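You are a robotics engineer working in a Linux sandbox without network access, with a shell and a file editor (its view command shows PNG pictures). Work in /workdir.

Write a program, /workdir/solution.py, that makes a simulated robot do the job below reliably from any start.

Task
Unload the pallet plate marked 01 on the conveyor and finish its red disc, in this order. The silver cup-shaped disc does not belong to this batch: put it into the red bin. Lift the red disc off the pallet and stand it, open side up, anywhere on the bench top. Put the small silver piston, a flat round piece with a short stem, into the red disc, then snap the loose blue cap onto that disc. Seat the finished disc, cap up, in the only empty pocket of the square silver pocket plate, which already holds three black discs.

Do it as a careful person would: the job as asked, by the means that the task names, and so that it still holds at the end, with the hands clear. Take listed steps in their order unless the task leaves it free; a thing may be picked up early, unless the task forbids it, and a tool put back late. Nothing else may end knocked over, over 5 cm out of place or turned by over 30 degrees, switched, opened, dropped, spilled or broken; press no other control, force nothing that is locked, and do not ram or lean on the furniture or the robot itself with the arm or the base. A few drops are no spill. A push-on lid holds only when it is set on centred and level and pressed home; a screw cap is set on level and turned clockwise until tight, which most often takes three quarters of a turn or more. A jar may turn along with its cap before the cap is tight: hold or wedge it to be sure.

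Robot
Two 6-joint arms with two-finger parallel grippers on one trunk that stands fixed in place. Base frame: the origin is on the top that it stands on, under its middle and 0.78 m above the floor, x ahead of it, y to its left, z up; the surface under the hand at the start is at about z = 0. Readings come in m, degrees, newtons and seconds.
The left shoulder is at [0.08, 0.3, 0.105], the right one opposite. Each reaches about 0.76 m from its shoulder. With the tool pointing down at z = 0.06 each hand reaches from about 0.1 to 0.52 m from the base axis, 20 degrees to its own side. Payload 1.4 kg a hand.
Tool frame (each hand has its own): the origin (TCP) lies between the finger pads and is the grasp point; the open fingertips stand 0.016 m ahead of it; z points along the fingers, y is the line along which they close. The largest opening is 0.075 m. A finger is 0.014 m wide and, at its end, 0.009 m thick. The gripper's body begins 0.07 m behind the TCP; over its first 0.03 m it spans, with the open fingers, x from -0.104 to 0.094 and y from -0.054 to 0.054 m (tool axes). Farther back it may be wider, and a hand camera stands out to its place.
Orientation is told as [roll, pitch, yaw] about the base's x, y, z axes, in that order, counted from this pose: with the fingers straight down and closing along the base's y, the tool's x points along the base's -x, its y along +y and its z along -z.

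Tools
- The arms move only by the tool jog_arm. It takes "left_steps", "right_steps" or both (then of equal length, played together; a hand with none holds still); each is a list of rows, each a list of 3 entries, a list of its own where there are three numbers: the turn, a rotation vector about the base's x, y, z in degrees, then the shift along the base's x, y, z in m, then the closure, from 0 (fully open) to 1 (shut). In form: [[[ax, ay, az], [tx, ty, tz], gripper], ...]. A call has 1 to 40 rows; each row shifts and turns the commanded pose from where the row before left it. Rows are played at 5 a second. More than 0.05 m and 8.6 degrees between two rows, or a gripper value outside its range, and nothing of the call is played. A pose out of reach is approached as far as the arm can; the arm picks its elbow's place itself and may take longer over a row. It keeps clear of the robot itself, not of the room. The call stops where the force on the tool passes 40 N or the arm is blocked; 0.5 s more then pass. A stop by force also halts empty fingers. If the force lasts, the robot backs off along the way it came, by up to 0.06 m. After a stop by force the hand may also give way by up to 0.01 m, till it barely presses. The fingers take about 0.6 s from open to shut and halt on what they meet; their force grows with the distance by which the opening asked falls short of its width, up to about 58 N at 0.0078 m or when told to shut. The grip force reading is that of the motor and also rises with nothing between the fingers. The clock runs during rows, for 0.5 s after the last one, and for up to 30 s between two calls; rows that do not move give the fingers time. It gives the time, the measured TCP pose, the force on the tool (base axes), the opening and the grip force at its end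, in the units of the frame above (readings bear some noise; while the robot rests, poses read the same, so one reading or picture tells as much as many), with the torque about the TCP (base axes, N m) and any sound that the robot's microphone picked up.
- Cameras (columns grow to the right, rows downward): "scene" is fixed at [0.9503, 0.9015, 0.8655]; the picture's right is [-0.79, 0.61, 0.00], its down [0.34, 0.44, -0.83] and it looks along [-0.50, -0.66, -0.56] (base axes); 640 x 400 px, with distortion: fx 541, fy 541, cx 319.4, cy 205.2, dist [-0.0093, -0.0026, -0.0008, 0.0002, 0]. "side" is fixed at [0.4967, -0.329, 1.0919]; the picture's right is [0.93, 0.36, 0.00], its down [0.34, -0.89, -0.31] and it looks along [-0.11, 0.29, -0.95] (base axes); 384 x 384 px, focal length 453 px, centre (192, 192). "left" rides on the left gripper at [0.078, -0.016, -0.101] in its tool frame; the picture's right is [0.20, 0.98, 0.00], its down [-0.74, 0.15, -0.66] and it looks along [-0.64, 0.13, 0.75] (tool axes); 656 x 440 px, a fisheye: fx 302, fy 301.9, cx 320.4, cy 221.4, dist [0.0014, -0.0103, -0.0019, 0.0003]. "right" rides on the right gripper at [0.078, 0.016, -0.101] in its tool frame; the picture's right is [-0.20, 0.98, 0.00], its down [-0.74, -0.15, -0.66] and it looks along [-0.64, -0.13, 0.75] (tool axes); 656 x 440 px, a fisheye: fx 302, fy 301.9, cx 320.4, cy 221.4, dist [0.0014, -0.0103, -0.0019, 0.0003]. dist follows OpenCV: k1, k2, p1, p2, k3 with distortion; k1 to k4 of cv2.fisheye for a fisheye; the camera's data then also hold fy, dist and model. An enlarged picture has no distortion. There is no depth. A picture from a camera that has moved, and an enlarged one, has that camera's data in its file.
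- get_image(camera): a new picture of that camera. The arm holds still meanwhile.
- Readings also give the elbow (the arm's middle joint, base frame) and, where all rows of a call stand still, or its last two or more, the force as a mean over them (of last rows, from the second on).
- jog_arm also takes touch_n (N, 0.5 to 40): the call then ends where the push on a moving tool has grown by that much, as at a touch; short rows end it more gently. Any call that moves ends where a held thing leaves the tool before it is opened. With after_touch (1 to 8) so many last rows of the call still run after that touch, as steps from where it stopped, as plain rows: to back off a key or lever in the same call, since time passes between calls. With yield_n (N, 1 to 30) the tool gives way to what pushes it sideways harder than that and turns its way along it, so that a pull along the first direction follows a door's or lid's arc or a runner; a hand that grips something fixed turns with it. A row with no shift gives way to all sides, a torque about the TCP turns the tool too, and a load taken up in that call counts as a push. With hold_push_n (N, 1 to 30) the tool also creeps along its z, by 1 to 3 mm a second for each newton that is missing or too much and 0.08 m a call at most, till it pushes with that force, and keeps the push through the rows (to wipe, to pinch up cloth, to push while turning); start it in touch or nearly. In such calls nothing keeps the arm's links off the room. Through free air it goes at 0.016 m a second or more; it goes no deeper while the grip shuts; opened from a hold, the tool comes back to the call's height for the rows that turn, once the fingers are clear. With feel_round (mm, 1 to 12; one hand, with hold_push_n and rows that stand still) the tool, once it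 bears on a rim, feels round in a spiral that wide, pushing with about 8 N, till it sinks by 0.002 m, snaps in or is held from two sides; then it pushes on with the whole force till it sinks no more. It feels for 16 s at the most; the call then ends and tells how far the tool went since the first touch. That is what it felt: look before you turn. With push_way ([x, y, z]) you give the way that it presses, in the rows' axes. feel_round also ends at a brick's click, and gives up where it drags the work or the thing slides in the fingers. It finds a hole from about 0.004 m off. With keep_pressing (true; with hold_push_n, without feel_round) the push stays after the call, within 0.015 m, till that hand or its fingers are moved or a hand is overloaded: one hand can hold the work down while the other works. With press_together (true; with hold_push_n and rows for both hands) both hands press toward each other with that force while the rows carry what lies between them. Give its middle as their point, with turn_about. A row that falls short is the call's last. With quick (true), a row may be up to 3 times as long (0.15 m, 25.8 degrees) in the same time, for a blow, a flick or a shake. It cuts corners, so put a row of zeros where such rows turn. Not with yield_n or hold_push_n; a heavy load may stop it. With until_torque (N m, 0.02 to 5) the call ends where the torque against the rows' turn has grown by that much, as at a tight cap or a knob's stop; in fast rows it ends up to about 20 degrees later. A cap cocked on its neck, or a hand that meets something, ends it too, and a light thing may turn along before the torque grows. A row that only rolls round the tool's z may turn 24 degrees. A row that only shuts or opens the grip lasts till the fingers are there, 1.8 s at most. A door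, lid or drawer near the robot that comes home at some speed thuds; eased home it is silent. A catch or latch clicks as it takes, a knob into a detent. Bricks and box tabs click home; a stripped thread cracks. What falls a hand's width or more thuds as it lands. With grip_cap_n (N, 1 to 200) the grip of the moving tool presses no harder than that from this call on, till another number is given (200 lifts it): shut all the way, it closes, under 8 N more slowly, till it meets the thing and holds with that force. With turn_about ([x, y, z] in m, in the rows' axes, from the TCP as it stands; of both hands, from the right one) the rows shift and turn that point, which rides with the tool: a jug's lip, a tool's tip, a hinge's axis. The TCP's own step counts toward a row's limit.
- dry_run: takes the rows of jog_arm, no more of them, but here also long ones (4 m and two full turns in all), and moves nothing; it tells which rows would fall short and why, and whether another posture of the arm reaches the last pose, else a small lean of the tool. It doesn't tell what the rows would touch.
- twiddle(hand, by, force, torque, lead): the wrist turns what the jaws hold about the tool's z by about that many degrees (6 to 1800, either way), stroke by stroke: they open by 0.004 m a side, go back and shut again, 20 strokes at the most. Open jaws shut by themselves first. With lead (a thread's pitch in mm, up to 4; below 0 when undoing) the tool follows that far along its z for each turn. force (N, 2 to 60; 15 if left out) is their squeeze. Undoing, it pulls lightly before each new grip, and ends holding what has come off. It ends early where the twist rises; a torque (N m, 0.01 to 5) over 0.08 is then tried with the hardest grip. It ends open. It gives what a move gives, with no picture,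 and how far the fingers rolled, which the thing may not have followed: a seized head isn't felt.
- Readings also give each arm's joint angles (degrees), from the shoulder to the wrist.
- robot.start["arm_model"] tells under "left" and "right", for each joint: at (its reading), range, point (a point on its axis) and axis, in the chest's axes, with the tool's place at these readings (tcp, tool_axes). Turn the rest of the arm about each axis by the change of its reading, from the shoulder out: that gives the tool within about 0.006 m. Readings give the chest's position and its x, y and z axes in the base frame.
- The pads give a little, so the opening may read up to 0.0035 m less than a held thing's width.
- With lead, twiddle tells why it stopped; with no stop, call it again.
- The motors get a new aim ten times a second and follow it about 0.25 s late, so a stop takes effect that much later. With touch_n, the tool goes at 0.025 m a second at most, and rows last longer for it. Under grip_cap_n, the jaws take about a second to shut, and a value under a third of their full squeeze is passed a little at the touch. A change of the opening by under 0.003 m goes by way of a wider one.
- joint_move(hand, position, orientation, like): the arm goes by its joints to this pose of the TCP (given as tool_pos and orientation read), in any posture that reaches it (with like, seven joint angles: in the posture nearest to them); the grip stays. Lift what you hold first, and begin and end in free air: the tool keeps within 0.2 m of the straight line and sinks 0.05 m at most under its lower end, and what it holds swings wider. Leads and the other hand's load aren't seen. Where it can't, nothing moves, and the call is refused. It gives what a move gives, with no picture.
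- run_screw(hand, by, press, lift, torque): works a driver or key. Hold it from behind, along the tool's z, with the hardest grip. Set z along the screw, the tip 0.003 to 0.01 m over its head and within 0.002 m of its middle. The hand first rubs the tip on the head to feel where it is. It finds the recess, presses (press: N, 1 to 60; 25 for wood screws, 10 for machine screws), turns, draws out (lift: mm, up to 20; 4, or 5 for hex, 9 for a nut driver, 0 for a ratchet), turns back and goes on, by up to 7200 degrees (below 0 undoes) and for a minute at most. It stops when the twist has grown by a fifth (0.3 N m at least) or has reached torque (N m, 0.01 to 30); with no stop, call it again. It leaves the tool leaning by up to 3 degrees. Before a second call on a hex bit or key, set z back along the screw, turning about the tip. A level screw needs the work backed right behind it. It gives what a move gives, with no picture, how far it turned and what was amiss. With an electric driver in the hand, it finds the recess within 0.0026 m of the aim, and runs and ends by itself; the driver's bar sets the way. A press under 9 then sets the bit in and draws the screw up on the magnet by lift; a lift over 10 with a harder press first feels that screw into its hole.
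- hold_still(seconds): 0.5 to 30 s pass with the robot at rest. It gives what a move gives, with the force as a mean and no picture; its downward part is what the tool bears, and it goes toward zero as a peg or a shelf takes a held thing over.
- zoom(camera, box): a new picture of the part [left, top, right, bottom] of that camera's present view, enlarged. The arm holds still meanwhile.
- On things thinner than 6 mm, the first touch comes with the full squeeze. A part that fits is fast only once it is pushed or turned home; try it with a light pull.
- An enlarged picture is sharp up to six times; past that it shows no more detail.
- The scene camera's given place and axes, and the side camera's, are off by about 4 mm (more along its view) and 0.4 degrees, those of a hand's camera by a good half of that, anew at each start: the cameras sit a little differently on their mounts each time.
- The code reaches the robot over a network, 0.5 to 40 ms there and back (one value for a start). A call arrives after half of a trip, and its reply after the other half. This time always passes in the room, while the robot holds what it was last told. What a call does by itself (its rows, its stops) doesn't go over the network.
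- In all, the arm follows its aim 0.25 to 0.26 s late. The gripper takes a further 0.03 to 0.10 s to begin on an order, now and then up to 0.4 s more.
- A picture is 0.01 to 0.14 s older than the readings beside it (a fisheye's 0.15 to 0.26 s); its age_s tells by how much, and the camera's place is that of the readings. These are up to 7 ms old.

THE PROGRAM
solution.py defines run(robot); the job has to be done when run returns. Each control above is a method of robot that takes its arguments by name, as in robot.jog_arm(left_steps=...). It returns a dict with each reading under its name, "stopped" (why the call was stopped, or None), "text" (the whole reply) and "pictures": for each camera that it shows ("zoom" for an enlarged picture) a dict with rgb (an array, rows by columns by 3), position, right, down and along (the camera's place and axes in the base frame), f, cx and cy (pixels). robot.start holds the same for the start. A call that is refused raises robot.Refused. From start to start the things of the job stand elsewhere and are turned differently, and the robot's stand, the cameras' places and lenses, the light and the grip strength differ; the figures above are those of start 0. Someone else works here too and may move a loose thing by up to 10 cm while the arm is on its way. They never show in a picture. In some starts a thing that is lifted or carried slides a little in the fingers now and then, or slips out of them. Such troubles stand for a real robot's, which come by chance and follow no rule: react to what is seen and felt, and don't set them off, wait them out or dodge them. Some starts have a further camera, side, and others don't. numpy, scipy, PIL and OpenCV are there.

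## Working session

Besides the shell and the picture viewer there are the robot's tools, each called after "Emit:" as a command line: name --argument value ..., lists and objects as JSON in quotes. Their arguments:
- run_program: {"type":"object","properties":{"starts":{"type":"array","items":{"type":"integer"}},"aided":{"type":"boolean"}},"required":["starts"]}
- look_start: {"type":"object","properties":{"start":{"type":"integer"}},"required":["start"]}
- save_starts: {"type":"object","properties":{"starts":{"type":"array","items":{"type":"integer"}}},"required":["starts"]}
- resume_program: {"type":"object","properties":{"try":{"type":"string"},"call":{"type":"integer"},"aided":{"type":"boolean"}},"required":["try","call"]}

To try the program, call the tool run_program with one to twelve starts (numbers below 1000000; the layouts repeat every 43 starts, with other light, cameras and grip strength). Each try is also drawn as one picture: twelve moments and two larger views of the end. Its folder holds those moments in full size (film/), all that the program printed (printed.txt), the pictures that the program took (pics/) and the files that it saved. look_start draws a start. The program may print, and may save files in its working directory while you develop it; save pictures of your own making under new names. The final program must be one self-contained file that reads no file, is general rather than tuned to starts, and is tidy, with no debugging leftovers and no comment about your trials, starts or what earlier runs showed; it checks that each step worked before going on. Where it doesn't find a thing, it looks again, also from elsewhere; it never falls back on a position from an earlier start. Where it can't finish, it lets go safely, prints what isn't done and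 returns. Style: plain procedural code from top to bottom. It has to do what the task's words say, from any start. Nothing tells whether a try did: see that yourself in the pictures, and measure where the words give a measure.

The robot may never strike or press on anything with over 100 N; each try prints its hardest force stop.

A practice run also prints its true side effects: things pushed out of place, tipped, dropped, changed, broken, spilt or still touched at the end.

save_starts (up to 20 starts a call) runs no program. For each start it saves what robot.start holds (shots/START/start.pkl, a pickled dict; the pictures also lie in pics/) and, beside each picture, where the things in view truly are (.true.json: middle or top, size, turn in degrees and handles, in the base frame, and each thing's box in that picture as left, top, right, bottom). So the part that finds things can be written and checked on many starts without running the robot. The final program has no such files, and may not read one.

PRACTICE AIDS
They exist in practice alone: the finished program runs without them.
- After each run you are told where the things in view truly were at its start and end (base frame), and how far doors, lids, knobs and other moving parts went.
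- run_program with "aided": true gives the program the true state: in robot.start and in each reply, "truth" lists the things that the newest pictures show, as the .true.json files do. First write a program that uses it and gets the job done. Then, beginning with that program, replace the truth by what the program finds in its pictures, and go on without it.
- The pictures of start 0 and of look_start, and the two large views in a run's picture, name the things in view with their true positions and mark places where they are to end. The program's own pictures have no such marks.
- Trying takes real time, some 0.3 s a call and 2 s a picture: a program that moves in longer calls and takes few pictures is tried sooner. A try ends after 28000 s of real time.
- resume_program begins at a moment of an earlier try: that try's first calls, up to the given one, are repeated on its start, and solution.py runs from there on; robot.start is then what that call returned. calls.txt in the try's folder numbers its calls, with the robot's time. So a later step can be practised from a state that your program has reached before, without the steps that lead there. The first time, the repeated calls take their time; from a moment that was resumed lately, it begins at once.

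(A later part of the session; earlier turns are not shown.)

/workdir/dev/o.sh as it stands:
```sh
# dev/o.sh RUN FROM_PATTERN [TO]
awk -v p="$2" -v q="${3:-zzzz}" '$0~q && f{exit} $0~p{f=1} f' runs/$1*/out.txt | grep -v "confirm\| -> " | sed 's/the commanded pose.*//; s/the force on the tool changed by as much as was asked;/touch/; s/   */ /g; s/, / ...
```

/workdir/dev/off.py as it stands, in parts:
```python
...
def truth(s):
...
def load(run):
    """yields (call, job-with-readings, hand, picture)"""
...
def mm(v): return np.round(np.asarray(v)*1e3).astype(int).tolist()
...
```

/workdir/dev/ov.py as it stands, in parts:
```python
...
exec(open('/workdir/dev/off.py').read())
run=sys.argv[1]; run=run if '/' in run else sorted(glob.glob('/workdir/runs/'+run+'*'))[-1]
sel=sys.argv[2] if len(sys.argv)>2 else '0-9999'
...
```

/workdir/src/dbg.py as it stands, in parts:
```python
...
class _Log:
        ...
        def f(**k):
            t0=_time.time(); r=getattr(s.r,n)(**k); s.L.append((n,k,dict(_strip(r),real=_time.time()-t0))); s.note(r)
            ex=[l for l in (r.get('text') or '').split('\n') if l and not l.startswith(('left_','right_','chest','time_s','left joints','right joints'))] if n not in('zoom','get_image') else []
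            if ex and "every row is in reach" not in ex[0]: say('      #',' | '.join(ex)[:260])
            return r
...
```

```bash
cd /workdir; sh dev/o.sh 024_start20 "^311" | grep -v empty | head -30; sh dev/o.sh 024_start3 "^65 " "^100" ; sh dev/o.sh 024_start1 "^9[0-9] " "^146"
```

```text
311 fit r held finished disc 0.953 [222.6,75.5,53.2] ax [-0.0,-0.2] d [3.4,-1.8,1.2] err [8,8,5] 0
311 fit r pocket 0.968 [220.1,82.4,13.8] ax [-0.4,-1.8] d [0.4,2.3,-3.2] err [7,9,6] None
311 line up [2.5,-6.9,39.4] lean 0.0
313 fit r held finished disc 0.963 [219.7,80.3,51.4] ax [0.1,-0.3] d [-0.0,0.0,-0.0] err [6,10,4] 0
313 fit r pocket 0.921 [218.1,83.3,13.7] ax [-0.7,-1.9] d [-2.0,1.0,-0.0] err [5,10,6] None
313 line up [1.7,-3.1,37.6] lean 0.0
315 fit r held finished disc 0.944 [217.6,82.0,49.5] ax [0.2,-0.3] d [-0.0,-0.0,0.0] err [6,9,4] 0
315 fit r pocket 0.774 [218.1,82.9,13.7] ax [-0.5,-1.8] d [0.1,-0.5,0.0] err [5,10,6] None
315 line up [-0.5,-0.8,35.7] lean 0.0
320 # stopped in row 10 (right hand): touch 
321 # stopped in row 6 (right hand): touch 
322 # stopped in row 8 (right hand): touch 
322 in pocket [0.2,0.1,5.0]
322 TRUE [('piston',[0.212,0.072,0.027],1)]
325 fit r held finished disc 0.944 [217.0,81.4,51.5] ax [0.3,0.9] d [-0.2,-0.5,0.1] err [5,9,6] 2
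325 fit r pocket 0.785 [217.3,80.6,13.7] ax [1.5,5.8] d [-0.8,-2.3,-0.0] err [4,8,6] None
326 spot [416.0,-4.0,0.0]
328 spot [416.0,-4.0,0.0]
330 fit r held finished disc 0.953 [417.8,-7.4,79.7] ax [0.4,0.5] d [0.1,-0.0,-0.0] err [9,6,3] 1
332 # stopped in row 11 (right hand): touch 
333 # stopped in row 7 (right hand): touch 
334 # stopped in row 6 (right hand): touch 
334 set down [417.4,-3.3,2.9]
337 fit r finished disc 0.993 [417.7,-4.0,3.0] ax [-0.1,-0.3] d [1.7,-0.0,3.0] err [10,8,3] 0
339 real 1127.186 cpu 92.185
65 plan right 15 [0] 0.059 
65 ===== insert_piston
67 # left hand would fall short: row 14,15,16 (row 14: the arm would meet the other arm; short by 0.045 m and 6.0 degrees; no clear posture reaches the last pose from here; it does with the 
67 plan left 25 [30,0] 0.429 
71 fit l piston 0.841 [419.7,206.3,1.1] ax [2.0,-1.5] d [-2.2,0.5,1.1] err [6,5,1] 0
73 plan left 25 [15,0] 2.198 
74 plan left 25 [30] 0.339 
77 fit l piston 0.875 [420.7,206.2,0.4] ax [2.0,-1.5] d [-1.4,0.6,0.4] err [7,5,0] 0
78 plan left 40 [60] 0.996 
81 fit l piston 0.898 [417.5,207.4,-5.6] ax [1.8,-0.3] d [-3.6,1.4,-5.8] err [4,6,-6] 0
82 # stops so far: 1,the hardest at 63 N | stopped in row 2 (left hand): the force on the tool passed its limit at 63 N (the readings are from after the stop); 
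83 # stops so far: 2,the hardest at 63 N | stopped in row 2 (left hand): the force on the tool passed its limit at 52 N (the readings are from after the stop); 
84 # stops so far: 3,the hardest at 63 N | stopped in row 2 (left hand): the force on the tool passed its limit at 49 N (the readings are from after the stop); 
85 # stops so far: 4,the hardest at 63 N | stopped in row 2 (left hand): the force on the tool passed its limit at 46 N (the readings are from after the stop); 
86 # stops so far: 5,the hardest at 63 N | stopped in row 2 (left hand): the force on the tool passed its limit at 46 N (the readings are from after the stop); 
87 # stops so far: 6,the hardest at 63 N | stopped in row 2 (left hand): the force on the tool passed its limit at 46 N (the readings are from after the stop); 
88 # stops so far: 6,the hardest at 63 N | stopped in row 3 (left hand): touch 
89 # stops so far: 6,the hardest at 63 N | stopped in row 5 (left hand): touch 
90 # stops so far: 6,the hardest at 63 N | stopped in row 6 (left hand): touch 
90 touch at [-4.3,-6.1,43.1]
91 # stops so far: 6,the hardest at 63 N
92 # stops so far: 6,the hardest at 63 N
93 # stops so far: 6,the hardest at 63 N
94 # stops so far: 6,the hardest at 63 N
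95 # stops so far: 6,the hardest at 63 N
96 # stops so far: 6,the hardest at 63 N
97 # stops so far: 6,the hardest at 63 N
97 gripped piston 0.0 [10.3,-0.0,22.1]
98 # stops so far: 6,the hardest at 63 N
99 # stops so far: 6,the hardest at 63 N
91 fit l held piston 0.965 [283.2,-15.2,58.7] ax [1.0,-0.9] d [-0.4,-2.0,2.6] err [6,9,1] 1
91 fit l red disc 0.937 [283.8,-14.6,0.6] ax [0.0,-0.3] d [-0.5,-0.4,-0.7] err [6,8,1] 0
91 line up [-0.6,-0.4,58.1] lean 1.305
96 tip_piston_in sunk 7.14
96 TRUE [('disc',[0.469,-0.171,0.016],0),('disc',[0.278,-0.017,0.012],0),('piston',[0.278,-0.017,0.025],1)]
97 opened 0.011
98 # stops so far: 1,the hardest at 40 N | stopped in row 4 (left hand): the force on the tool passed its limit at 40 N (the readings are from after the stop); 
99 # stops so far: 1,the hardest at 40 N
100 fit l red disc 0.958 [284.6,-8.7,1.2] ax [0.0,-0.1] d [0.5,6.7,0.9] err [6,7,1] 0
101 # stops so far: 1,the hardest at 40 N
102 plan left 15 [0] 0.076 
103 # stops so far: 1,the hardest at 40 N
105 fit l red disc 0.962 [285.8,-8.3,0.1] ax [0.2,-0.0] d [-14.1,14.2,29.9] err [7,8,0] 0
106 plan left 15 [0] 0.076 
106 inside 0.984 0.653 0.23
106 TRUE [('disc',[0.469,-0.171,0.016],0),('disc',[0.279,-0.016,0.013],0),('piston',[0.279,-0.016,0.013],0)]
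106 ===== snap_cap
108 plan left 25 [-15,0] 1.205 
109 # stops so far: 1,the hardest at 40 N
111 fit l cap 0.961 [439.4,-63.1,-2.9] ax [0.7,0.1] d [0.2,0.4,0.1] err [6,7,-3] 0
113 plan left 25 [15,0] 4.278 
114 # right hand would fall short: row 13,14,15 (row 13: the arm would meet the other arm; short by 0.01 m and 2.0 degrees; no clear posture reaches the last pose from here)
114 plan right 15 [30] 2.044 
115 # stops so far: 1,the hardest at 40 N
116 # stops so far: 1,the hardest at 40 N
118 fit r cap 0.831 [433.9,-82.5,-0.0] ax [-1.1,1.5] d [0.3,0.7,-1.2] err [1,-12,0] 0
119 plan right 10 [60] 0.344 
120 # stops so far: 1,the hardest at 40 N
121 # stops so far: 1,the hardest at 40 N
122 fit r cap 0.922 [432.8,-80.6,0.5] ax [0.2,0.4] d [-0.1,0.1,0.5] err [0,-11,1] 0
123 # stops so far: 1,the hardest at 40 N
124 # stops so far: 1,the hardest at 40 N | stopped in row 13 (right hand): touch 
124 touch at [-0.0,0.4,2.7]
125 # stops so far: 1,the hardest at 40 N
126 # stops so far: 1,the hardest at 40 N
127 # stops so far: 1,the hardest at 40 N
128 # stops so far: 1,the hardest at 40 N
129 # stops so far: 1,the hardest at 40 N
129 gripped cap 0.039 [1.5,0.0,21.1]
130 # stops so far: 1,the hardest at 40 N
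131 # stops so far: 1,the hardest at 40 N
131 spot [240.0,-108.0,0.0]
132 # stops so far: 1,the hardest at 40 N
133 spot [180.0,8.0,0.0]
134 # stops so far: 1,the hardest at 40 N
135 fit r held cap 1.0 [180.9,10.1,83.5] ax [0.4,0.3] d [0.6,1.7,-0.5] err [4,-6,0] 0
136 # stops so far: 1,the hardest at 40 N
137 # stops so far: 1,the hardest at 40 N | stopped in row 16 (right hand): touch 
137 set down [179.3,7.0,0.7]
138 # stops so far: 1,the hardest at 40 N
139 # stops so far: 1,the hardest at 40 N
140 fit r cap 0.974 [178.2,6.2,1.8] ax [0.5,0.4] d [-1.8,-1.8,1.8] err [2,-6,2] 0
141 # stops so far: 1,the hardest at 40 N
143 plan right 15 [0,0] 0.139 
144 # stops so far: 1,the hardest at 40 N
```

```bash
cd /workdir; sed -i 's/grep -v "confirm\\| -> "/sed "s,# stops so far: [0-9]*\\, the hardest at [0-9]* N\\( | \\)\\?,# ," | grep -v "confirm\\| -> \\|# $\\| empty "/' dev/o.sh; cat > dev/calls.py <<'E'
import sys,pickle,glob,numpy as np
L,EX=pickle.load(open(glob.glob('/workdir/runs/'+sys.argv[1]+'*')[0]+'/log.pkl','rb'))
a,b=map(int,sys.argv[2].split('-'))
for c in range(a,b+1):
    n,k,r=L[c]
    if n!='jog_arm': print(c,n); continue
    for h in ('left','right'):
        if h+'_steps' in k:
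            S=k[h+'_steps']; print(c,h[0],len(S),'by',(np.sum([s[1] for s in S],0)*1e3).round(1).tolist(),'turn %.0f'%np.linalg.norm(np.sum([s[0] for s in S],0)),'g%.1f'%(75*(1-S[-1][2])),{x:y for x,y in k.items() if 'steps' not in x and x!='turn_about'},(np.array(r[h+'_tool_pos'])*1e3).round(1).tolist(),r[h+'_orientation'],'F',r[h+'_force'],'w%.1f'%(1e3*r[h+'_gripper_width']),r[h+'_finger_force'],(r['stopped'] or '')[:18])
E
python dev/calls.py 024_start1 92-99; sh dev/o.sh 024_start1 "^194 "; python dev/calls.py 024_start1 220-236; python dev/ov.py 024_start3 70,76,80,81 2 0.9; ls runs/024_start3/film | head -20
```

```text
92 l 5 by [-0.2, 1.9, -29.2] turn 21 g0.0 {} [272.7, -11.6, 55.2] [-4.2, -29.3, -49.3] F [2.3, -3.0, 0.2] w6.4 29.6 
93 l 2 by [-2.3, 2.1, -4.9] turn 1 g0.0 {} [271.3, -9.3, 50.3] [-4.4, -30.1, -49.2] F [1.9, -2.4, 1.5] w6.4 29.3 
94 l 9 by [-4.6, 6.5, 0.0] turn 0 g0.0 {} [266.6, -2.9, 49.9] [-4.3, -30.0, -49.3] F [1.8, -3.2, 0.3] w6.4 29.2 
95 l 10 by [-1.2, 1.6, -4.0] turn 20 g0.0 {'touch_n': 6} [271.1, -7.9, 44.9] [-2.3, -10.9, -50.3] F [-2.9, 3.6, 0.0] w6.4 29.9 
96 l 4 by [-0.0, -0.0, -2.1] turn 0 g0.0 {'touch_n': 6} [271.0, -8.0, 44.7] [-2.3, -10.8, -50.3] F [-3.2, 3.2, 2.3] w6.4 29.5 
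97 l 5 by [0.0, 0.0, 0.0] turn 0 g12.0 {} [271.3, -8.1, 44.6] [-2.1, -10.6, -50.3] F [-2.3, 2.0, 3.1] w11.4 0.2 
98 l 5 by [0.0, 0.0, 0.0] turn 0 g8.4 {} [270.2, -8.9, 45.2] [-2.4, -10.9, -50.3] F [0.0, -0.4, 0.3] w13.5 0.1 stopped in row 4 (
99 l 6 by [-0.2, 0.3, 28.0] turn 0 g8.4 {} [270.8, -9.0, 71.4] [-2.5, -10.9, -50.3] F [-0.6, -0.6, -1.3] w9.4 0.0 
194 ===== seat_disc
195 plan left 50 [0] 0.322 
199 fit l pocket 0.968 [534.9,133.4,6.0] ax [0.4,0.3] d [4.4,-1.3,-2.0] err [5,10,-2] None
200 plan left 55 [0] 0.723 
202 plan left 50 [-15,0] 1.01 
205 fit l finished disc 1.0 [283.4,-3.8,-0.9] ax [1.0,0.3] d [-2.2,5.9,5.5] err [6,8,-1] 0
207 plan left 50 [-15,0] 1.009 
210 fit l finished disc 0.928 [283.2,-6.1,-0.0] ax [0.1,0.7] d [-1.9,-1.9,0.0] err [6,6,0] 0
214 gripped finished disc 0.039 [15.3,-0.0,23.0]
217 plan left 50 [0] 0.888 
220 fit l pocket 1.0 [534.8,133.9,6.6] ax [0.0,-0.2] d [3.3,0.0,-1.4] err [5,11,-1] None
222 fit l held finished disc 0.869 [531.7,131.3,44.2] ax [-2.0,0.8] d [-3.0,-1.0,0.9] err [5,7,-2] 1
222 fit l pocket 0.979 [534.1,131.0,5.9] ax [0.1,-0.1] d [-0.7,-2.9,-0.7] err [4,8,-2] None
222 line up [-2.5,0.3,38.3] lean 2.356
224 fit l held finished disc 0.85 [536.9,131.6,44.2] ax [-0.3,-0.0] d [0.1,-0.0,-0.0] err [4,8,-3] 1
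224 fit l pocket 0.958 [534.2,131.0,5.3] ax [0.0,-0.2] d [0.1,-0.1,-0.6] err [4,8,-3] None
224 line up [2.7,0.7,38.9] lean 0.888
226 # stopped in row 2 (left hand): the force on the tool passed its limit at 42 N (the readings are from after the stop); 
229 # stopped in row 2 (left hand): the force on the tool passed its limit at 46 N (the readings are from after the stop); 
231 # stopped in row 7 (left hand): touch 
232 # stopped in row 6 (left hand): touch 
233 # stopped in row 7 (left hand): touch 
233 in pocket [13.7,-4.2,37.7]
233 TRUE [('piston',[0.544,0.118,0.059],4)]
236 fit l held finished disc 0.848 [536.3,131.2,46.4] ax [-0.8,-0.0] d [0.1,-0.0,-0.0] err [4,9,-3] 1
236 fit l pocket 0.979 [534.3,132.0,5.7] ax [-0.0,-0.1] d [0.1,1.0,0.4] err [4,9,-2] None
236 line up [2.0,-0.8,40.7] lean 1.154
243 # stopped in row 6 (left hand): touch 
244 # stopped in row 8 (left hand): touch 
245 # stopped in row 6 (left hand): touch 
245 in pocket [-1.0,-3.1,11.3]
245 TRUE [('piston',[0.531,0.122,0.032],2)]
248 fit l held finished disc 0.86 [533.3,131.6,40.9] ax [0.3,-0.4] d [-0.3,0.3,-0.0] err [3,8,-1] 2
248 fit l pocket 1.0 [533.8,130.5,6.7] ax [-0.1,-0.2] d [-0.5,-1.5,1.0] err [4,8,-1] None
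248 line up [-0.5,1.1,34.2] lean 0.973
253 # stopped in row 18 (left hand): touch 
253 in pocket [0.7,0.1,-0.7]
253 TRUE [('piston',[0.532,0.123,0.021],1)]
256 fit l seated disc 0.889 [536.2,130.8,6.6] ax [-0.5,-0.0] d [2.4,0.2,-0.1] err [4,8,-1] 0
256 TRUE [('disc',[0.469,-0.171,0.016],0),('disc',[0.532,0.123,0.021],0),('piston',[0.532,0.123,0.021],0),('cap',[0.532,0.123,0.033],0),('cap',[0.596,0.123,0.031],0)]
258 real 799.23 cpu 46.363
220 zoom
221 l 8 by [49.3, -17.7, -35.3] turn 1 g0.0 {} [518.9, 127.0, 69.6] [-8.4, -48.9, -11.0] F [-3.5, 1.1, -0.8] w39.1 21.3 
222 zoom
223 l 2 by [4.2, -1.4, -2.2] turn 2 g0.0 {} [524.6, 126.7, 70.1] [-7.7, -47.0, -11.4] F [-8.5, 3.0, 0.4] w39.1 22.2 
224 zoom
225 l 4 by [-1.1, -1.2, -27.3] turn 1 g0.0 {} [531.3, 121.9, 59.7] [-8.5, -49.1, -11.0] F [-29.4, 11.5, 18.6] w39.1 22.5 
226 l 2 by [-5.0, 2.4, -11.1] turn 1 g0.0 {} [533.1, 122.1, 66.9] [-8.6, -50.4, -10.7] F [-16.1, 5.7, 8.9] w39.0 21.8 stopped in row 2 (
227 l 2 by [-6.1, 2.2, -15.8] turn 2 g0.0 {} [533.7, 122.4, 61.5] [-8.4, -50.5, -10.7] F [-20.1, 5.5, 18.1] w39.0 22.2 
228 l 2 by [-6.5, 2.0, -12.4] turn 2 g0.0 {} [534.0, 122.8, 57.9] [-8.3, -50.7, -10.9] F [-26.2, 4.4, 25.2] w38.7 21.7 
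229 l 2 by [-6.7, 1.7, -10.1] turn 2 g0.0 {} [535.0, 122.3, 65.8] [-8.4, -51.5, -10.7] F [-15.9, 4.0, 9.5] w38.7 21.4 stopped in row 2 (
230 l 2 by [-7.3, 2.0, -15.3] turn 3 g0.0 {} [535.1, 122.5, 61.2] [-8.3, -51.5, -10.7] F [-22.3, 2.7, 20.7] w38.7 21.5 
231 l 21 by [0.2, -0.1, -19.1] turn 0 g0.0 {'touch_n': 6} [536.3, 121.8, 65.7] [-8.3, -52.6, -10.4] F [-15.7, 3.9, 9.6] w38.7 21.4 stopped in row 7 (
232 l 25 by [-1.0, 0.6, -23.6] turn 1 g0.0 {'touch_n': 8} [535.8, 121.8, 67.3] [-8.4, -52.5, -10.2] F [-8.3, 2.8, 2.3] w38.7 21.9 stopped in row 6 (
233 l 27 by [-0.5, 0.6, -25.2] turn 1 g0.0 {'touch_n': 10} [535.0, 121.7, 67.5] [-8.2, -51.8, -10.7] F [-3.2, 0.8, 3.2] w39.2 21.5 stopped in row 7 (
234 l 5 by [-0.2, 0.1, 20.0] turn 0 g0.0 {} [533.8, 122.3, 83.6] [-8.2, -50.7, -10.9] F [-0.4, -0.3, -3.7] w39.0 21.8 
235 l 4 by [-10.8, 3.2, -16.8] turn 4 g0.0 {} [523.8, 126.1, 72.0] [-7.5, -47.5, -11.5] F [-0.3, -0.2, 0.9] w39.0 21.7 
236 zoom
00_0s.png
01_19s.png
02_29s.png
03_49s.png
04_69s.png
05_82s.png
06_100s.png
07_112s.png
08_136s.png
09_160s.png
10_180s.png
11_211s.pngTraceback (most recent call last):
  File "/workdir/dev/ov.py", line 25, in <module>
    tile(ims,cols,'a.png',sc); print(len(ims))
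    ~~~~^^^^^^^^^^^^^^^^^^^^^
  File "<string>", line 36, in tile
ValueError: max() iterable argument is empty
```

View /workdir/tmp/a.png

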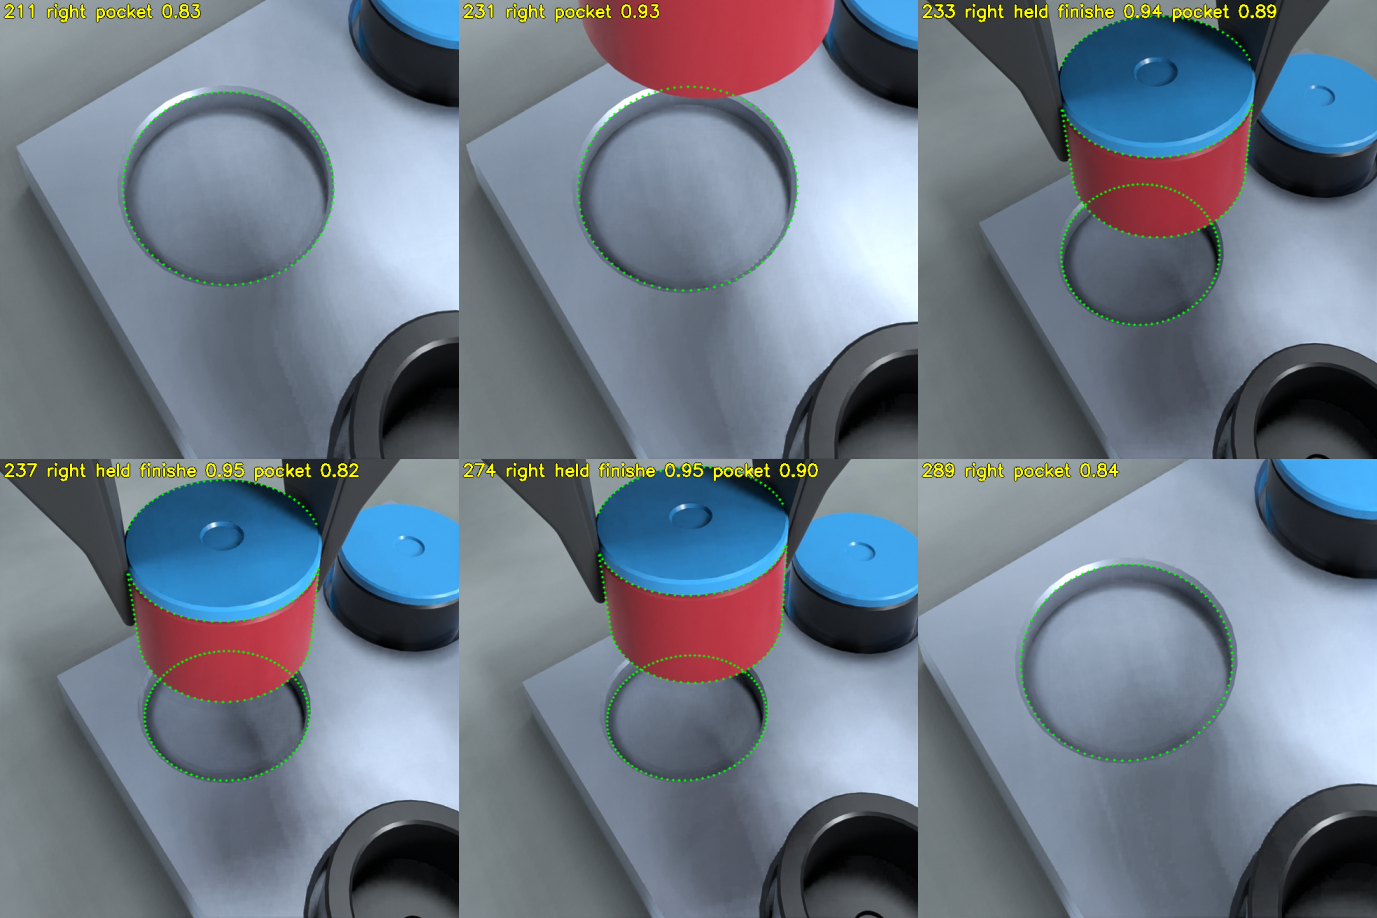

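```bash
cd /workdir; sed -i "s|sorted(glob.glob('/workdir/runs/'+run+'\*'))\[-1\]|sorted(glob.glob('/workdir/runs/'+run+'*'))[0]|" dev/ov.py; sed -i "s|glob.glob('/workdir/runs/'+sys.argv\[1\]+'\*')\[0\]|sorted(glob.glob('/workdir/runs/'+sys.argv[1]+'*'))[0]|" dev/calls.py; sed -i 's|runs/$1\*/out.txt|$(ls -d runs/$1* \| head -1)/out.txt|' dev/o.sh; python dev/calls.py 024_start3 79-84; python dev/ov.py 024_start3 70,76,81 2 0.9; python - <<'E'
exec(open('/workdir/dev/off.py').read())
im=cv2.imread('tmp/a.png'); f=cv2.imread('runs/024_start3/film/06_100s.png'); print(f.shape)
for s in sorted(range(43),key=lambda s:-truth(s)['pocket'][0])[:14]:
    T=truth(s); mid=(T['red']+T['silver'])/2
    print(s,'pocket',mm(T['pocket'][:2]),'rel',mm((T['pocket']-mid)[:2]),'cap',mm(T['cap'][:2]),'piston',mm(T['piston'][:2]),'rel box',mm((T['piston']-mid)[:2]),'bin',mm(T['bin'][:2]))
E
```

```text
79 l 8 by [-22.1, -21.8, -0.2] turn 34 g20.0 {} [388.1, 180.6, 103.7] [1.3, -38.9, 44.1] F [-1.7, 2.3, -1.6] w19.9 0.0 
80 l 6 by [21.5, 21.2, -56.8] turn 0 g20.0 {} [403.8, 200.2, 55.9] [3.2, -39.1, 42.4] F [-11.6, -10.9, 25.6] w19.9 0.0 
81 zoom
82 l 4 by [3.3, 3.2, -24.5] turn 1 g20.0 {} [403.4, 199.0, 59.6] [2.3, -38.9, 42.1] F [-6.4, -4.2, 15.9] w19.9 0.1 stopped in row 2 (
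83 l 2 by [2.5, 2.9, -18.4] turn 1 g20.0 {} [403.2, 198.6, 59.6] [2.6, -39.5, 41.3] F [-5.3, -2.3, 12.2] w19.9 0.0 stopped in row 2 (
84 l 2 by [2.7, 3.2, -18.4] turn 1 g20.0 {} [403.1, 198.5, 59.5] [2.9, -39.6, 40.8] F [-6.7, -2.8, 12.7] w19.9 0.2 stopped in row 2 (
3
(400, 640, 3)
3 pocket [544, -27] rel [-20, 75] cap [447, -220] piston [414, 201] rel box [-150, 303] bin [567, -340]
1 pocket [530, 123] rel [-34, 75] cap [433, -70] piston [404, 262] rel box [-160, 214] bin [479, -170]
36 pocket [524, 73] rel [-40, 75] cap [427, -120] piston [458, 97] rel box [-106, 99] bin [547, -240]
7 pocket [523, 73] rel [-41, 75] cap [426, -120] piston [396, 220] rel box [-168, 222] bin [546, -240]
32 pocket [517, 123] rel [-47, 75] cap [420, -70] piston [386, 242] rel box [-178, 194] bin [472, -187]
29 pocket [514, 73] rel [-50, 75] cap [417, -120] piston [426, 139] rel box [-138, 141] bin [419, -251]
41 pocket [496, 123] rel [-68, 75] cap [399, -70] piston [338, 160] rel box [-226, 112] bin [404, -256]
13 pocket [486, 73] rel [-78, 75] cap [389, -120] piston [302, 264] rel box [-262, 266] bin [509, -240]
24 pocket [463, 73] rel [-101, 75] cap [366, -120] piston [301, 234] rel box [-263, 236] bin [343, -265]
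15 pocket [410, 73] rel [-154, 75] cap [313, -120] piston [410, 185] rel box [-154, 187] bin [395, -278]
18 pocket [404, 123] rel [-110, 75] cap [307, -70] piston [391, 197] rel box [-123, 149] bin [445, -127]
11 pocket [402, 23] rel [-162, 75] cap [305, -170] piston [331, 123] rel box [-233, 175] bin [424, -369]
22 pocket [385, 73] rel [-179, 75] cap [288, -120] piston [204, 166] rel box [-360, 168] bin [365, -276]
0 pocket [347, -49] rel [-217, -97] cap [250, -242] piston [416, 50] rel box [-148, 2] bin [306, -375]
```

View /workdir/tmp/a.png

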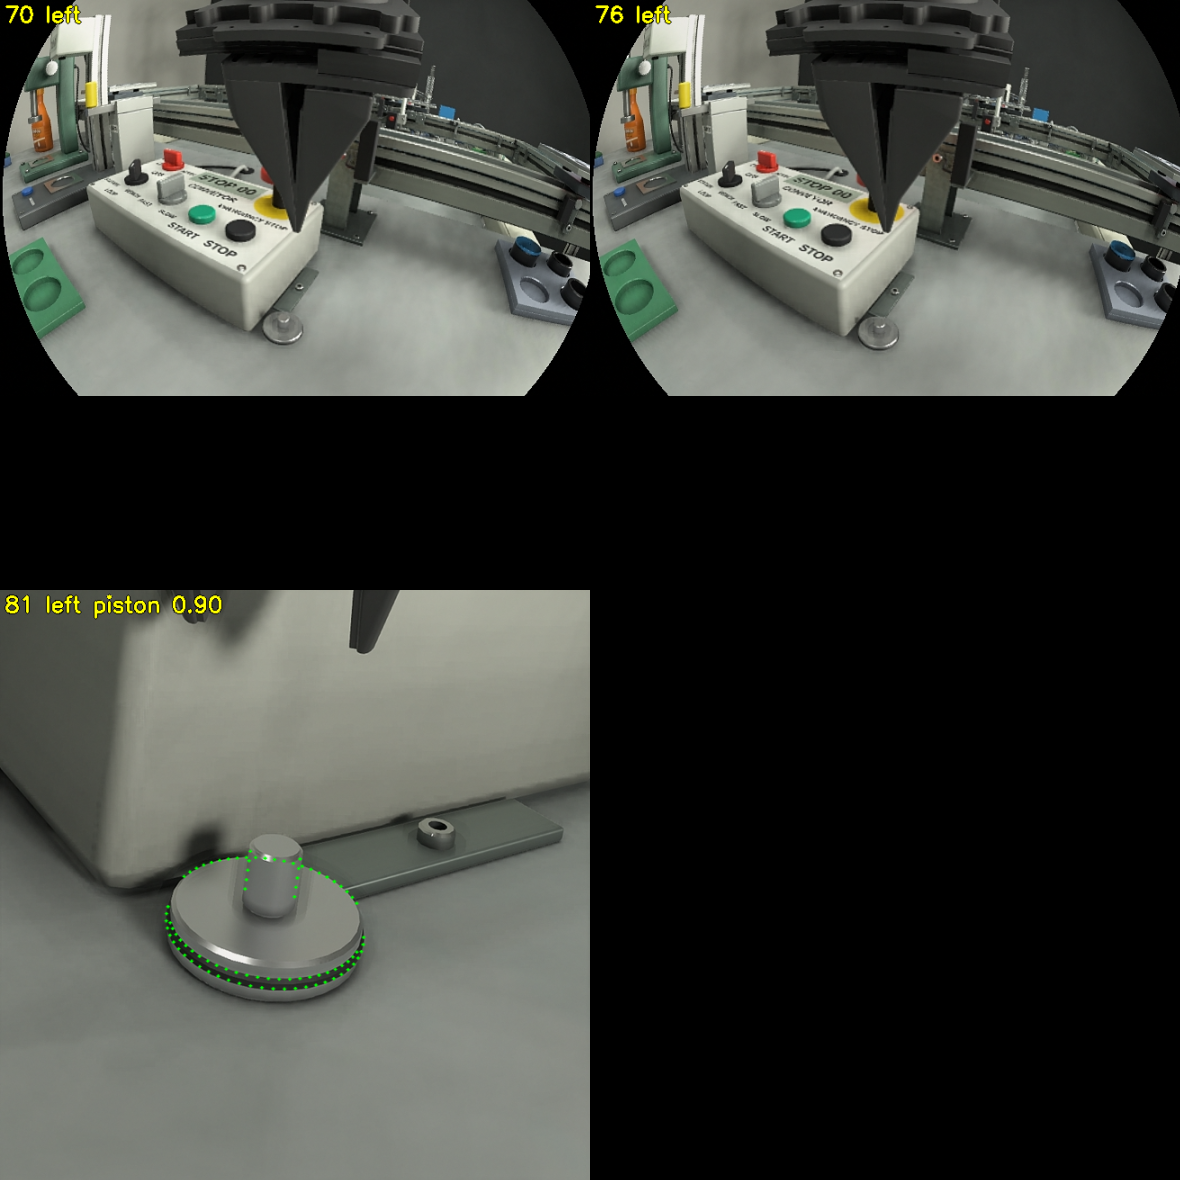

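```bash
cd /workdir; wc -l src/*.py; cat src/p0_head.py src/p1_move.py
```

```text
   46 src/dbg.py
   64 src/p0_head.py
  238 src/p1_move.py
  314 src/p2_see.py
  123 src/p3_spot.py
  166 src/p4_plan.py
  154 src/p5_find.py
  179 src/p6_hand.py
  223 src/p7_steps.py
   48 src/p9_job.py
   12 src/s1.py
 1567 total
"""Unload pallet 01, finish its red disc and seat it in the pocket plate.

The arms' readings are off by some degrees, so every thing is measured with the
camera of the hand that is about to handle it, and every sighting of an upright
thing also refines that arm's joint offsets. Lengths are in m unless a name or a
table says mm.
"""
from types import SimpleNamespace

import cv2
import numpy as np
from scipy import ndimage
from scipy.optimize import least_squares, minimize
from scipy.spatial.transform import Rotation

MM = 1e-3
UP = np.array([0.0, 0.0, 1.0])
FLAT = np.array([1.0, 1.0, 0.0])
STILL = np.zeros(3)
HANDS = ("left", "right")
OUTWARD = {"left": 1, "right": -1}
FULL_OPENING = 0.075
TURNING_JOINTS = [0, 1, 3, 4, 5, 6]
OFFSET_SPREAD = np.array([0.6, 1.2, 1.2, 2.0, 2.0, 1.5])

LENS_ANGLE = 1.07
# Cuts through a finger, generous enough to mask it in pictures: z, front x, back x, thickness (mm).
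FINGER_COVER = [(18, -8, 9, 5), (-12, -32, 9, 11), (-60, -80, 10, 30), (-70, -106, 10, 36)]

CELL = 0.004
CELLS = np.stack(np.meshgrid(np.arange(-0.1, 0.8, CELL), np.arange(-0.9, 0.9, CELL), [0.0], indexing="ij"), -1)[:, :, 0]

PALLET_SEAT = 0.149
PLATE_TOP, POCKET_FLOOR, POCKET_PITCH = 0.015, 0.008, 0.066
BIN_PROFILE, BIN_HALF_WIDTH = [(-0.075, 0), (-0.075, 0.05), (0, 0.05), (0.075, 0.025), (0.075, 0)], 0.05
SEAT_PITCH = 0.126

GRIP_POINT = np.array([0.0, 0.0, 0.011])
# Cuts through a finger: z, front x, thickness (mm).
FINGER_CUTS = [(16, -6, 9), (4, -17, 10), (-12, -31, 11), (-24, -41, 15), (-36, -52, 20), (-48, -70, 25), (-58, -106, 30)]
# The rest of the hand, camera and wrist: x, z, half width (mm).
BODY_CUTS = [(-106, -68, 52), (-106, -92, 52), (-50, -68, 52), (10, -68, 52), (10, -92, 52), (-100, -110, 30),
             (-73, -150, 30), (-130, -170, 30), (45, -100, 25), (77, -110, 34), (92, -94, 34), (104, -110, 34)]
# The pallet and the conveyor, from the middle of the pallet's near seats: (ahead, left, up) from and to.
CONVEYOR_BOXES = [((-0.028, -0.09, 0.135), (0.09, 0.09, 0.154)), ((-0.012, -0.14, 0.085), (0.09, 1.0, 0.145))]
LOW_CLUTTER, TALL_CLUTTER = 0.055, 0.09
HOVER = 0.105

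# How each part is taken: its width, the opening to come in with, the fingertips' height over its foot,
# the height of what they feel for first (if anything), the grip force, and its foot's height over the seat it goes to.
DISC_GRIP = SimpleNamespace(width=0.04, opening=0.062, tips=0.011, feel=None, force=25, over=0)
PISTON_GRIP = SimpleNamespace(width=0.0074, opening=0.02, tips=0.0075, feel=0.006, force=25, over=0.02)
CAP_GRIP = SimpleNamespace(width=0.04, opening=0.056, tips=0.002, feel=0.0, force=15, over=0.021)

# Round a thing's own place, so much of what the pictures show as not bare is no obstacle.
CLEARED = {"piston": 0.021, "cap": 0.028, "bin": 0.06, "pocket": 0.06, "red disc": 0.045, "covered disc": 0.045,
           "finished disc": 0.045, "silver disc": 0.045}
LEAST_FIT = {"piston": 0.6, "pocket": 0.6, "silver disc": 0.6, "silver disc on the pallet": 0.6}
ALL_TILTS, SMALL_TILTS = range(5, 56, 5), range(5, 26, 5)
MOST_RISK = 1.5
TIPPING = 20
TRIES = 3
# Bearings of the left and the right hand, for each look round.
SWEEPS = [(-55, -30), (-10, 25), (25, 60), (-35, -5), (-80, -65), (55, 85)]


# ---------------------------------------------------------------- geometry

def unit(v):
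    return v / np.maximum(np.linalg.norm(v, axis=-1, keepdims=True), 1e-12)


def rotation(vector):
    return cv2.Rodrigues(np.asarray(vector, float))[0]


def turn_between(start, end):
    """The rotation vector that takes the axes start to the axes end."""
    return Rotation.from_matrix(end @ start.T).as_rotvec()


def tool_axes(yaw, tilt, roll=0.0):
    """Axes of a hand that faces yaw, its fingers tilted forward from straight down."""
    turn = Rotation.from_euler("xyz", [roll, -tilt, yaw], degrees=True)
    return turn.as_matrix() @ np.diag([-1.0, 1.0, -1.0])


def heading(yaw):
    return np.array([np.cos(np.radians(yaw)), np.sin(np.radians(yaw)), 0.0])


def bearing(vector):
    return np.degrees(np.arctan2(vector[1], vector[0]))


def apart(a, b):
    """Level distance between two places."""
    return np.linalg.norm((np.asarray(a) - b) * FLAT, axis=-1)


def lean(axis):
    """Degrees between an axis and the vertical."""
    return np.degrees(np.arccos(np.clip(axis[2], -1, 1)))


def across(axis):
    """Two directions square to an axis and to each other."""
    first = unit(np.cross(axis, np.eye(3)[np.abs(axis).argmin()]))
    return first, np.cross(axis, first)


# -------------------------------------------------------------- kinematics

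def arm_base(job, hand):
    return np.array(job.arms[hand]["point"][0]) * FLAT


def forward(job, hand, joints):
    """The TCP's place and axes at these joint angles, and each joint's point and axis."""
    arm = job.arms[hand]
    turn, shift, points, axes = np.eye(3), job.chest.copy(), [], []
    for i in TURNING_JOINTS:
        axis, point = unit(np.array(arm["axis"][i])), np.array(arm["point"][i])
        points.append(turn @ point + shift)
        axes.append(turn @ axis)
        step = rotation(axis * np.radians(joints[i] - arm["at"][i]))
        shift = shift + turn @ (point - step @ point)
        turn = turn @ step
    return turn @ arm["tcp"] + shift, turn @ np.array(arm["tool_axes"]).T, np.array(points), np.array(axes)


def inverse(job, hand, pos, axes):
    """The joint angles that give this pose, near enough, and the degrees they keep from their limits."""
    arm, base = job.arms[hand], arm_base(job, hand)
    points, hinge, finger = np.array(arm["point"]), np.array(arm["axis"][6]), axes[:, 2]
    points[5] = points[6] + hinge * ((points[5] - points[6]) @ hinge)
    wrist = pos + axes @ arm["tool_axes"] @ (points[5] - arm["tcp"]) - job.chest - base
    out, side = heading(bearing(wrist)), heading(bearing(wrist) + 90)
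    # In the arm's plane, as complex numbers whose angle grows downward.
    shoulder, upper, fore, last = np.diff([base, *points[[1, 3, 4, 5]]], axis=0) @ (heading(-arm["at"][0]) - 1j * UP)
    dip = np.angle(finger @ (out - 1j * UP))
    target = wrist @ (out - 1j * UP) - shoulder - abs(last) * np.exp(1j * dip)
    bend = np.arccos(np.clip((abs(target) ** 2 - abs(upper) ** 2 - abs(fore) ** 2) / (2 * abs(upper * fore)), -1, 1))
    lift = np.angle(target / (abs(upper) + abs(fore) * np.exp(1j * bend)))
    pitches = np.degrees([lift, bend, dip - lift - bend] - np.angle([upper, fore / upper, last / fore]))
    knuckle = unit(np.cross(finger, side))
    joints = np.array(arm["at"]) * [0, 1, 0, 1, 1, 0, 0] + [0, 0, 0, 0, 0, 90, 0]
    joints[[1, 3, 4]] += pitches
    joints[[0, 5, 6]] += OUTWARD[hand] * np.array([-bearing(wrist), np.degrees(np.arcsin(finger @ side)),
                                                   bearing(np.array([np.cross(knuckle, finger), -knuckle]) @ axes[:, 1])])
    low, high = np.array(arm["range"]).T + job.offset[hand]
    return joints, min(np.minimum(joints - low, high - joints)[TURNING_JOINTS].min(), np.degrees(bend) - 8)


def corrected(job, hand, joints, pos, axes, sign=1):
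    """Where a frame that rides on the hand truly is, given where it is read; with sign -1, the other way round."""
    old_pos, old_axes = forward(job, hand, joints)[:2]
    new_pos, new_axes = forward(job, hand, joints + sign * job.offset[hand])[:2]
    turn = new_axes @ old_axes.T
    return new_pos + turn @ (pos - old_pos), turn @ axes


def read_pose(readings, hand):
    roll, pitch, yaw = readings[hand + "_orientation"]
    return np.array(readings[hand + "_tool_pos"]), tool_axes(yaw, -pitch, roll)


def joint_angles(job, hand):
    return np.array(job.readings[hand + "_joint angles"])


def pose(job, hand):
    return corrected(job, hand, joint_angles(job, hand), *read_pose(job.readings, hand))


def opening(job, hand):
    return job.readings[hand + "_gripper_width"]


# ------------------------------------------------------------------ motion

def play(job, rows, **options):
    """Play the (turn, shift) rows of each hand, with the closure that it was last given."""
    count = max(len(some) for some in rows.values())
    steps = {hand + "_steps": [[np.degrees(turn).tolist(), np.asarray(shift).tolist(), job.closure[hand]]
                               for turn, shift in some + [(STILL, STILL)] * (count - len(some))]
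             for hand, some in rows.items()}
    for first in range(0, count, 40):
        reply = job.robot.jog_arm(**{key: some[first:first + 40] for key, some in steps.items()}, **options)
        job.readings.update(reply)
        job.snapped |= "snap" in reply["text"]
        if reply["stopped"]:
            break
    return reply


def shift(job, hand, by, turn=STILL, step=0.02, **options):
    """Move in a straight line from where the hand stands."""
    count = int(max(1, np.ceil(np.linalg.norm(by) / step), np.ceil(np.degrees(np.linalg.norm(turn)) / 4)))
    return play(job, {hand: [(turn / count, by / count)] * count + [(STILL, STILL)]}, **options)


def as_read(job, hand, pos, axes):
    """What the readings will be when the hand truly is at this pose."""
    return corrected(job, hand, inverse(job, hand, pos, axes)[0], pos, axes, sign=-1)


def swing_rows(job, hand, pos, axes, step, start=None):
    """Rows that take a hand to a pose, in an arc round its arm's base."""
    base = arm_base(job, hand)
    start_pos, start_axes = as_read(job, hand, *start) if start else read_pose(job.readings, hand)
    end_pos, end_axes = as_read(job, hand, pos, axes)
    swing = UP * np.radians(bearing(end_pos - base) - bearing(start_pos - base))
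    stretch = rotation(-swing) @ (end_pos - base) - (start_pos - base)
    twist = turn_between(start_axes, rotation(-swing) @ end_axes)
    length = np.hypot(np.linalg.norm(stretch), abs(swing[2]) * max(apart(start_pos, base), apart(end_pos, base)))
    count = int(max(length / step, np.degrees(abs(swing[2]) + np.linalg.norm(twist)) / 7)) + 1
    path = [(rotation(swing * t) @ (start_pos - base + stretch * t), rotation(swing * t) @ rotation(twist * t))
            for t in np.linspace(0, 1, count + 1)]
    return [(turn_between(a[1], b[1]), b[0] - a[0]) for a, b in zip(path, path[1:])]


def move(job, hand, pos, axes, step=0.03, **options):
    return play(job, {hand: swing_rows(job, hand, pos, axes, step) + [(STILL, STILL)]}, **options)


def settle(job, hand, pos, axes, tolerance=0.001):
    """Move to a pose and work off what the soft joints leave over."""
    move(job, hand, pos, axes, step=0.01)
    for _ in range(5):
        at, facing = pose(job, hand)
        if np.linalg.norm((pos - at) * [1, 1, 0.5]) < tolerance:
            break
        shift(job, hand, 0.65 * (pos - at), 0.5 * turn_between(facing, axes))


def lower(job, hand, by, force=6, step=0.001, clear=0.0):
    """Go straight down until the hand touches something, and tell whether it did.

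    The joints' friction can feel like a touch, so a stop on the stretch that should be clear is tried again.
    """
    start, axes = pose(job, hand)
    for more in (0, 2, 4):
        stopped = move(job, hand, start - by * UP, axes, step=step, touch_n=force + more)["stopped"]
        if not stopped or start[2] - pose(job, hand)[0][2] > clear:
            break
    return bool(stopped)


def raise_by(job, hand, by, step=0.006):
    pos, axes = pose(job, hand)
    move(job, hand, pos + by * UP, axes, step=step)


def set_opening(job, hand, width):
    """Give the fingers a new aim; they go there with the hand's next rows."""
    job.closure[hand] = float(np.clip(1 - width / FULL_OPENING, 0, 1))


def station(job, hand, yaw, reach=0.22, height=0.2, tilt=14):
    """A raised pose near the arm's base, facing outward."""
    return arm_base(job, hand) + reach * heading(yaw) + height * UP, tool_axes(yaw, tilt)


def squeeze(job, hand, width, **options):
    """Open or shut the fingers where they are."""
    set_opening(job, hand, width)
    play(job, {hand: [(STILL, STILL)] * 5}, **options)


def drawn_in(job, hand, pos, axes):
    """A pose near this one from which the arm can swing round clear of everything; loads are carried low."""
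    base = arm_base(job, hand)
    height = 0.12 if job.held and job.held.hand == hand else np.clip(pos[2], 0.12, 0.24)
    return base + (pos - base) * FLAT * min(1, 0.28 / apart(pos, base)) + height * UP, axes


def route_rows(job, hand, pos, axes):
    """Rows from where a hand hovers to a raised pose; a long way leads past the arm's base."""
    here = pose(job, hand)
    route = [(pos, axes)]
    if apart(here[0], pos) > 0.16:
        route = [drawn_in(job, hand, *here), drawn_in(job, hand, pos, axes)] + route
    return sum((swing_rows(job, hand, *end, 0.03, start) for start, end in zip([None] + route, route)), []) + [(STILL, STILL)]


def parking(job, hand):
    return station(job, hand, 40 * OUTWARD[hand])


def park(job, hand):
    if np.linalg.norm(pose(job, hand)[0] - parking(job, hand)[0]) > 0.04:
        play(job, {hand: route_rows(job, hand, *parking(job, hand))})


def travel(job, hand, pos, axes):
    """Take a hand to a raised pose, with the other one out of its way."""
    job.busy = hand
    park(job, "left" if hand == "right" else "right")
    play(job, {hand: route_rows(job, hand, pos, axes)})
    if np.linalg.norm(pose(job, hand)[0] - pos) > 0.006:
        move(job, hand, pos, axes)
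```

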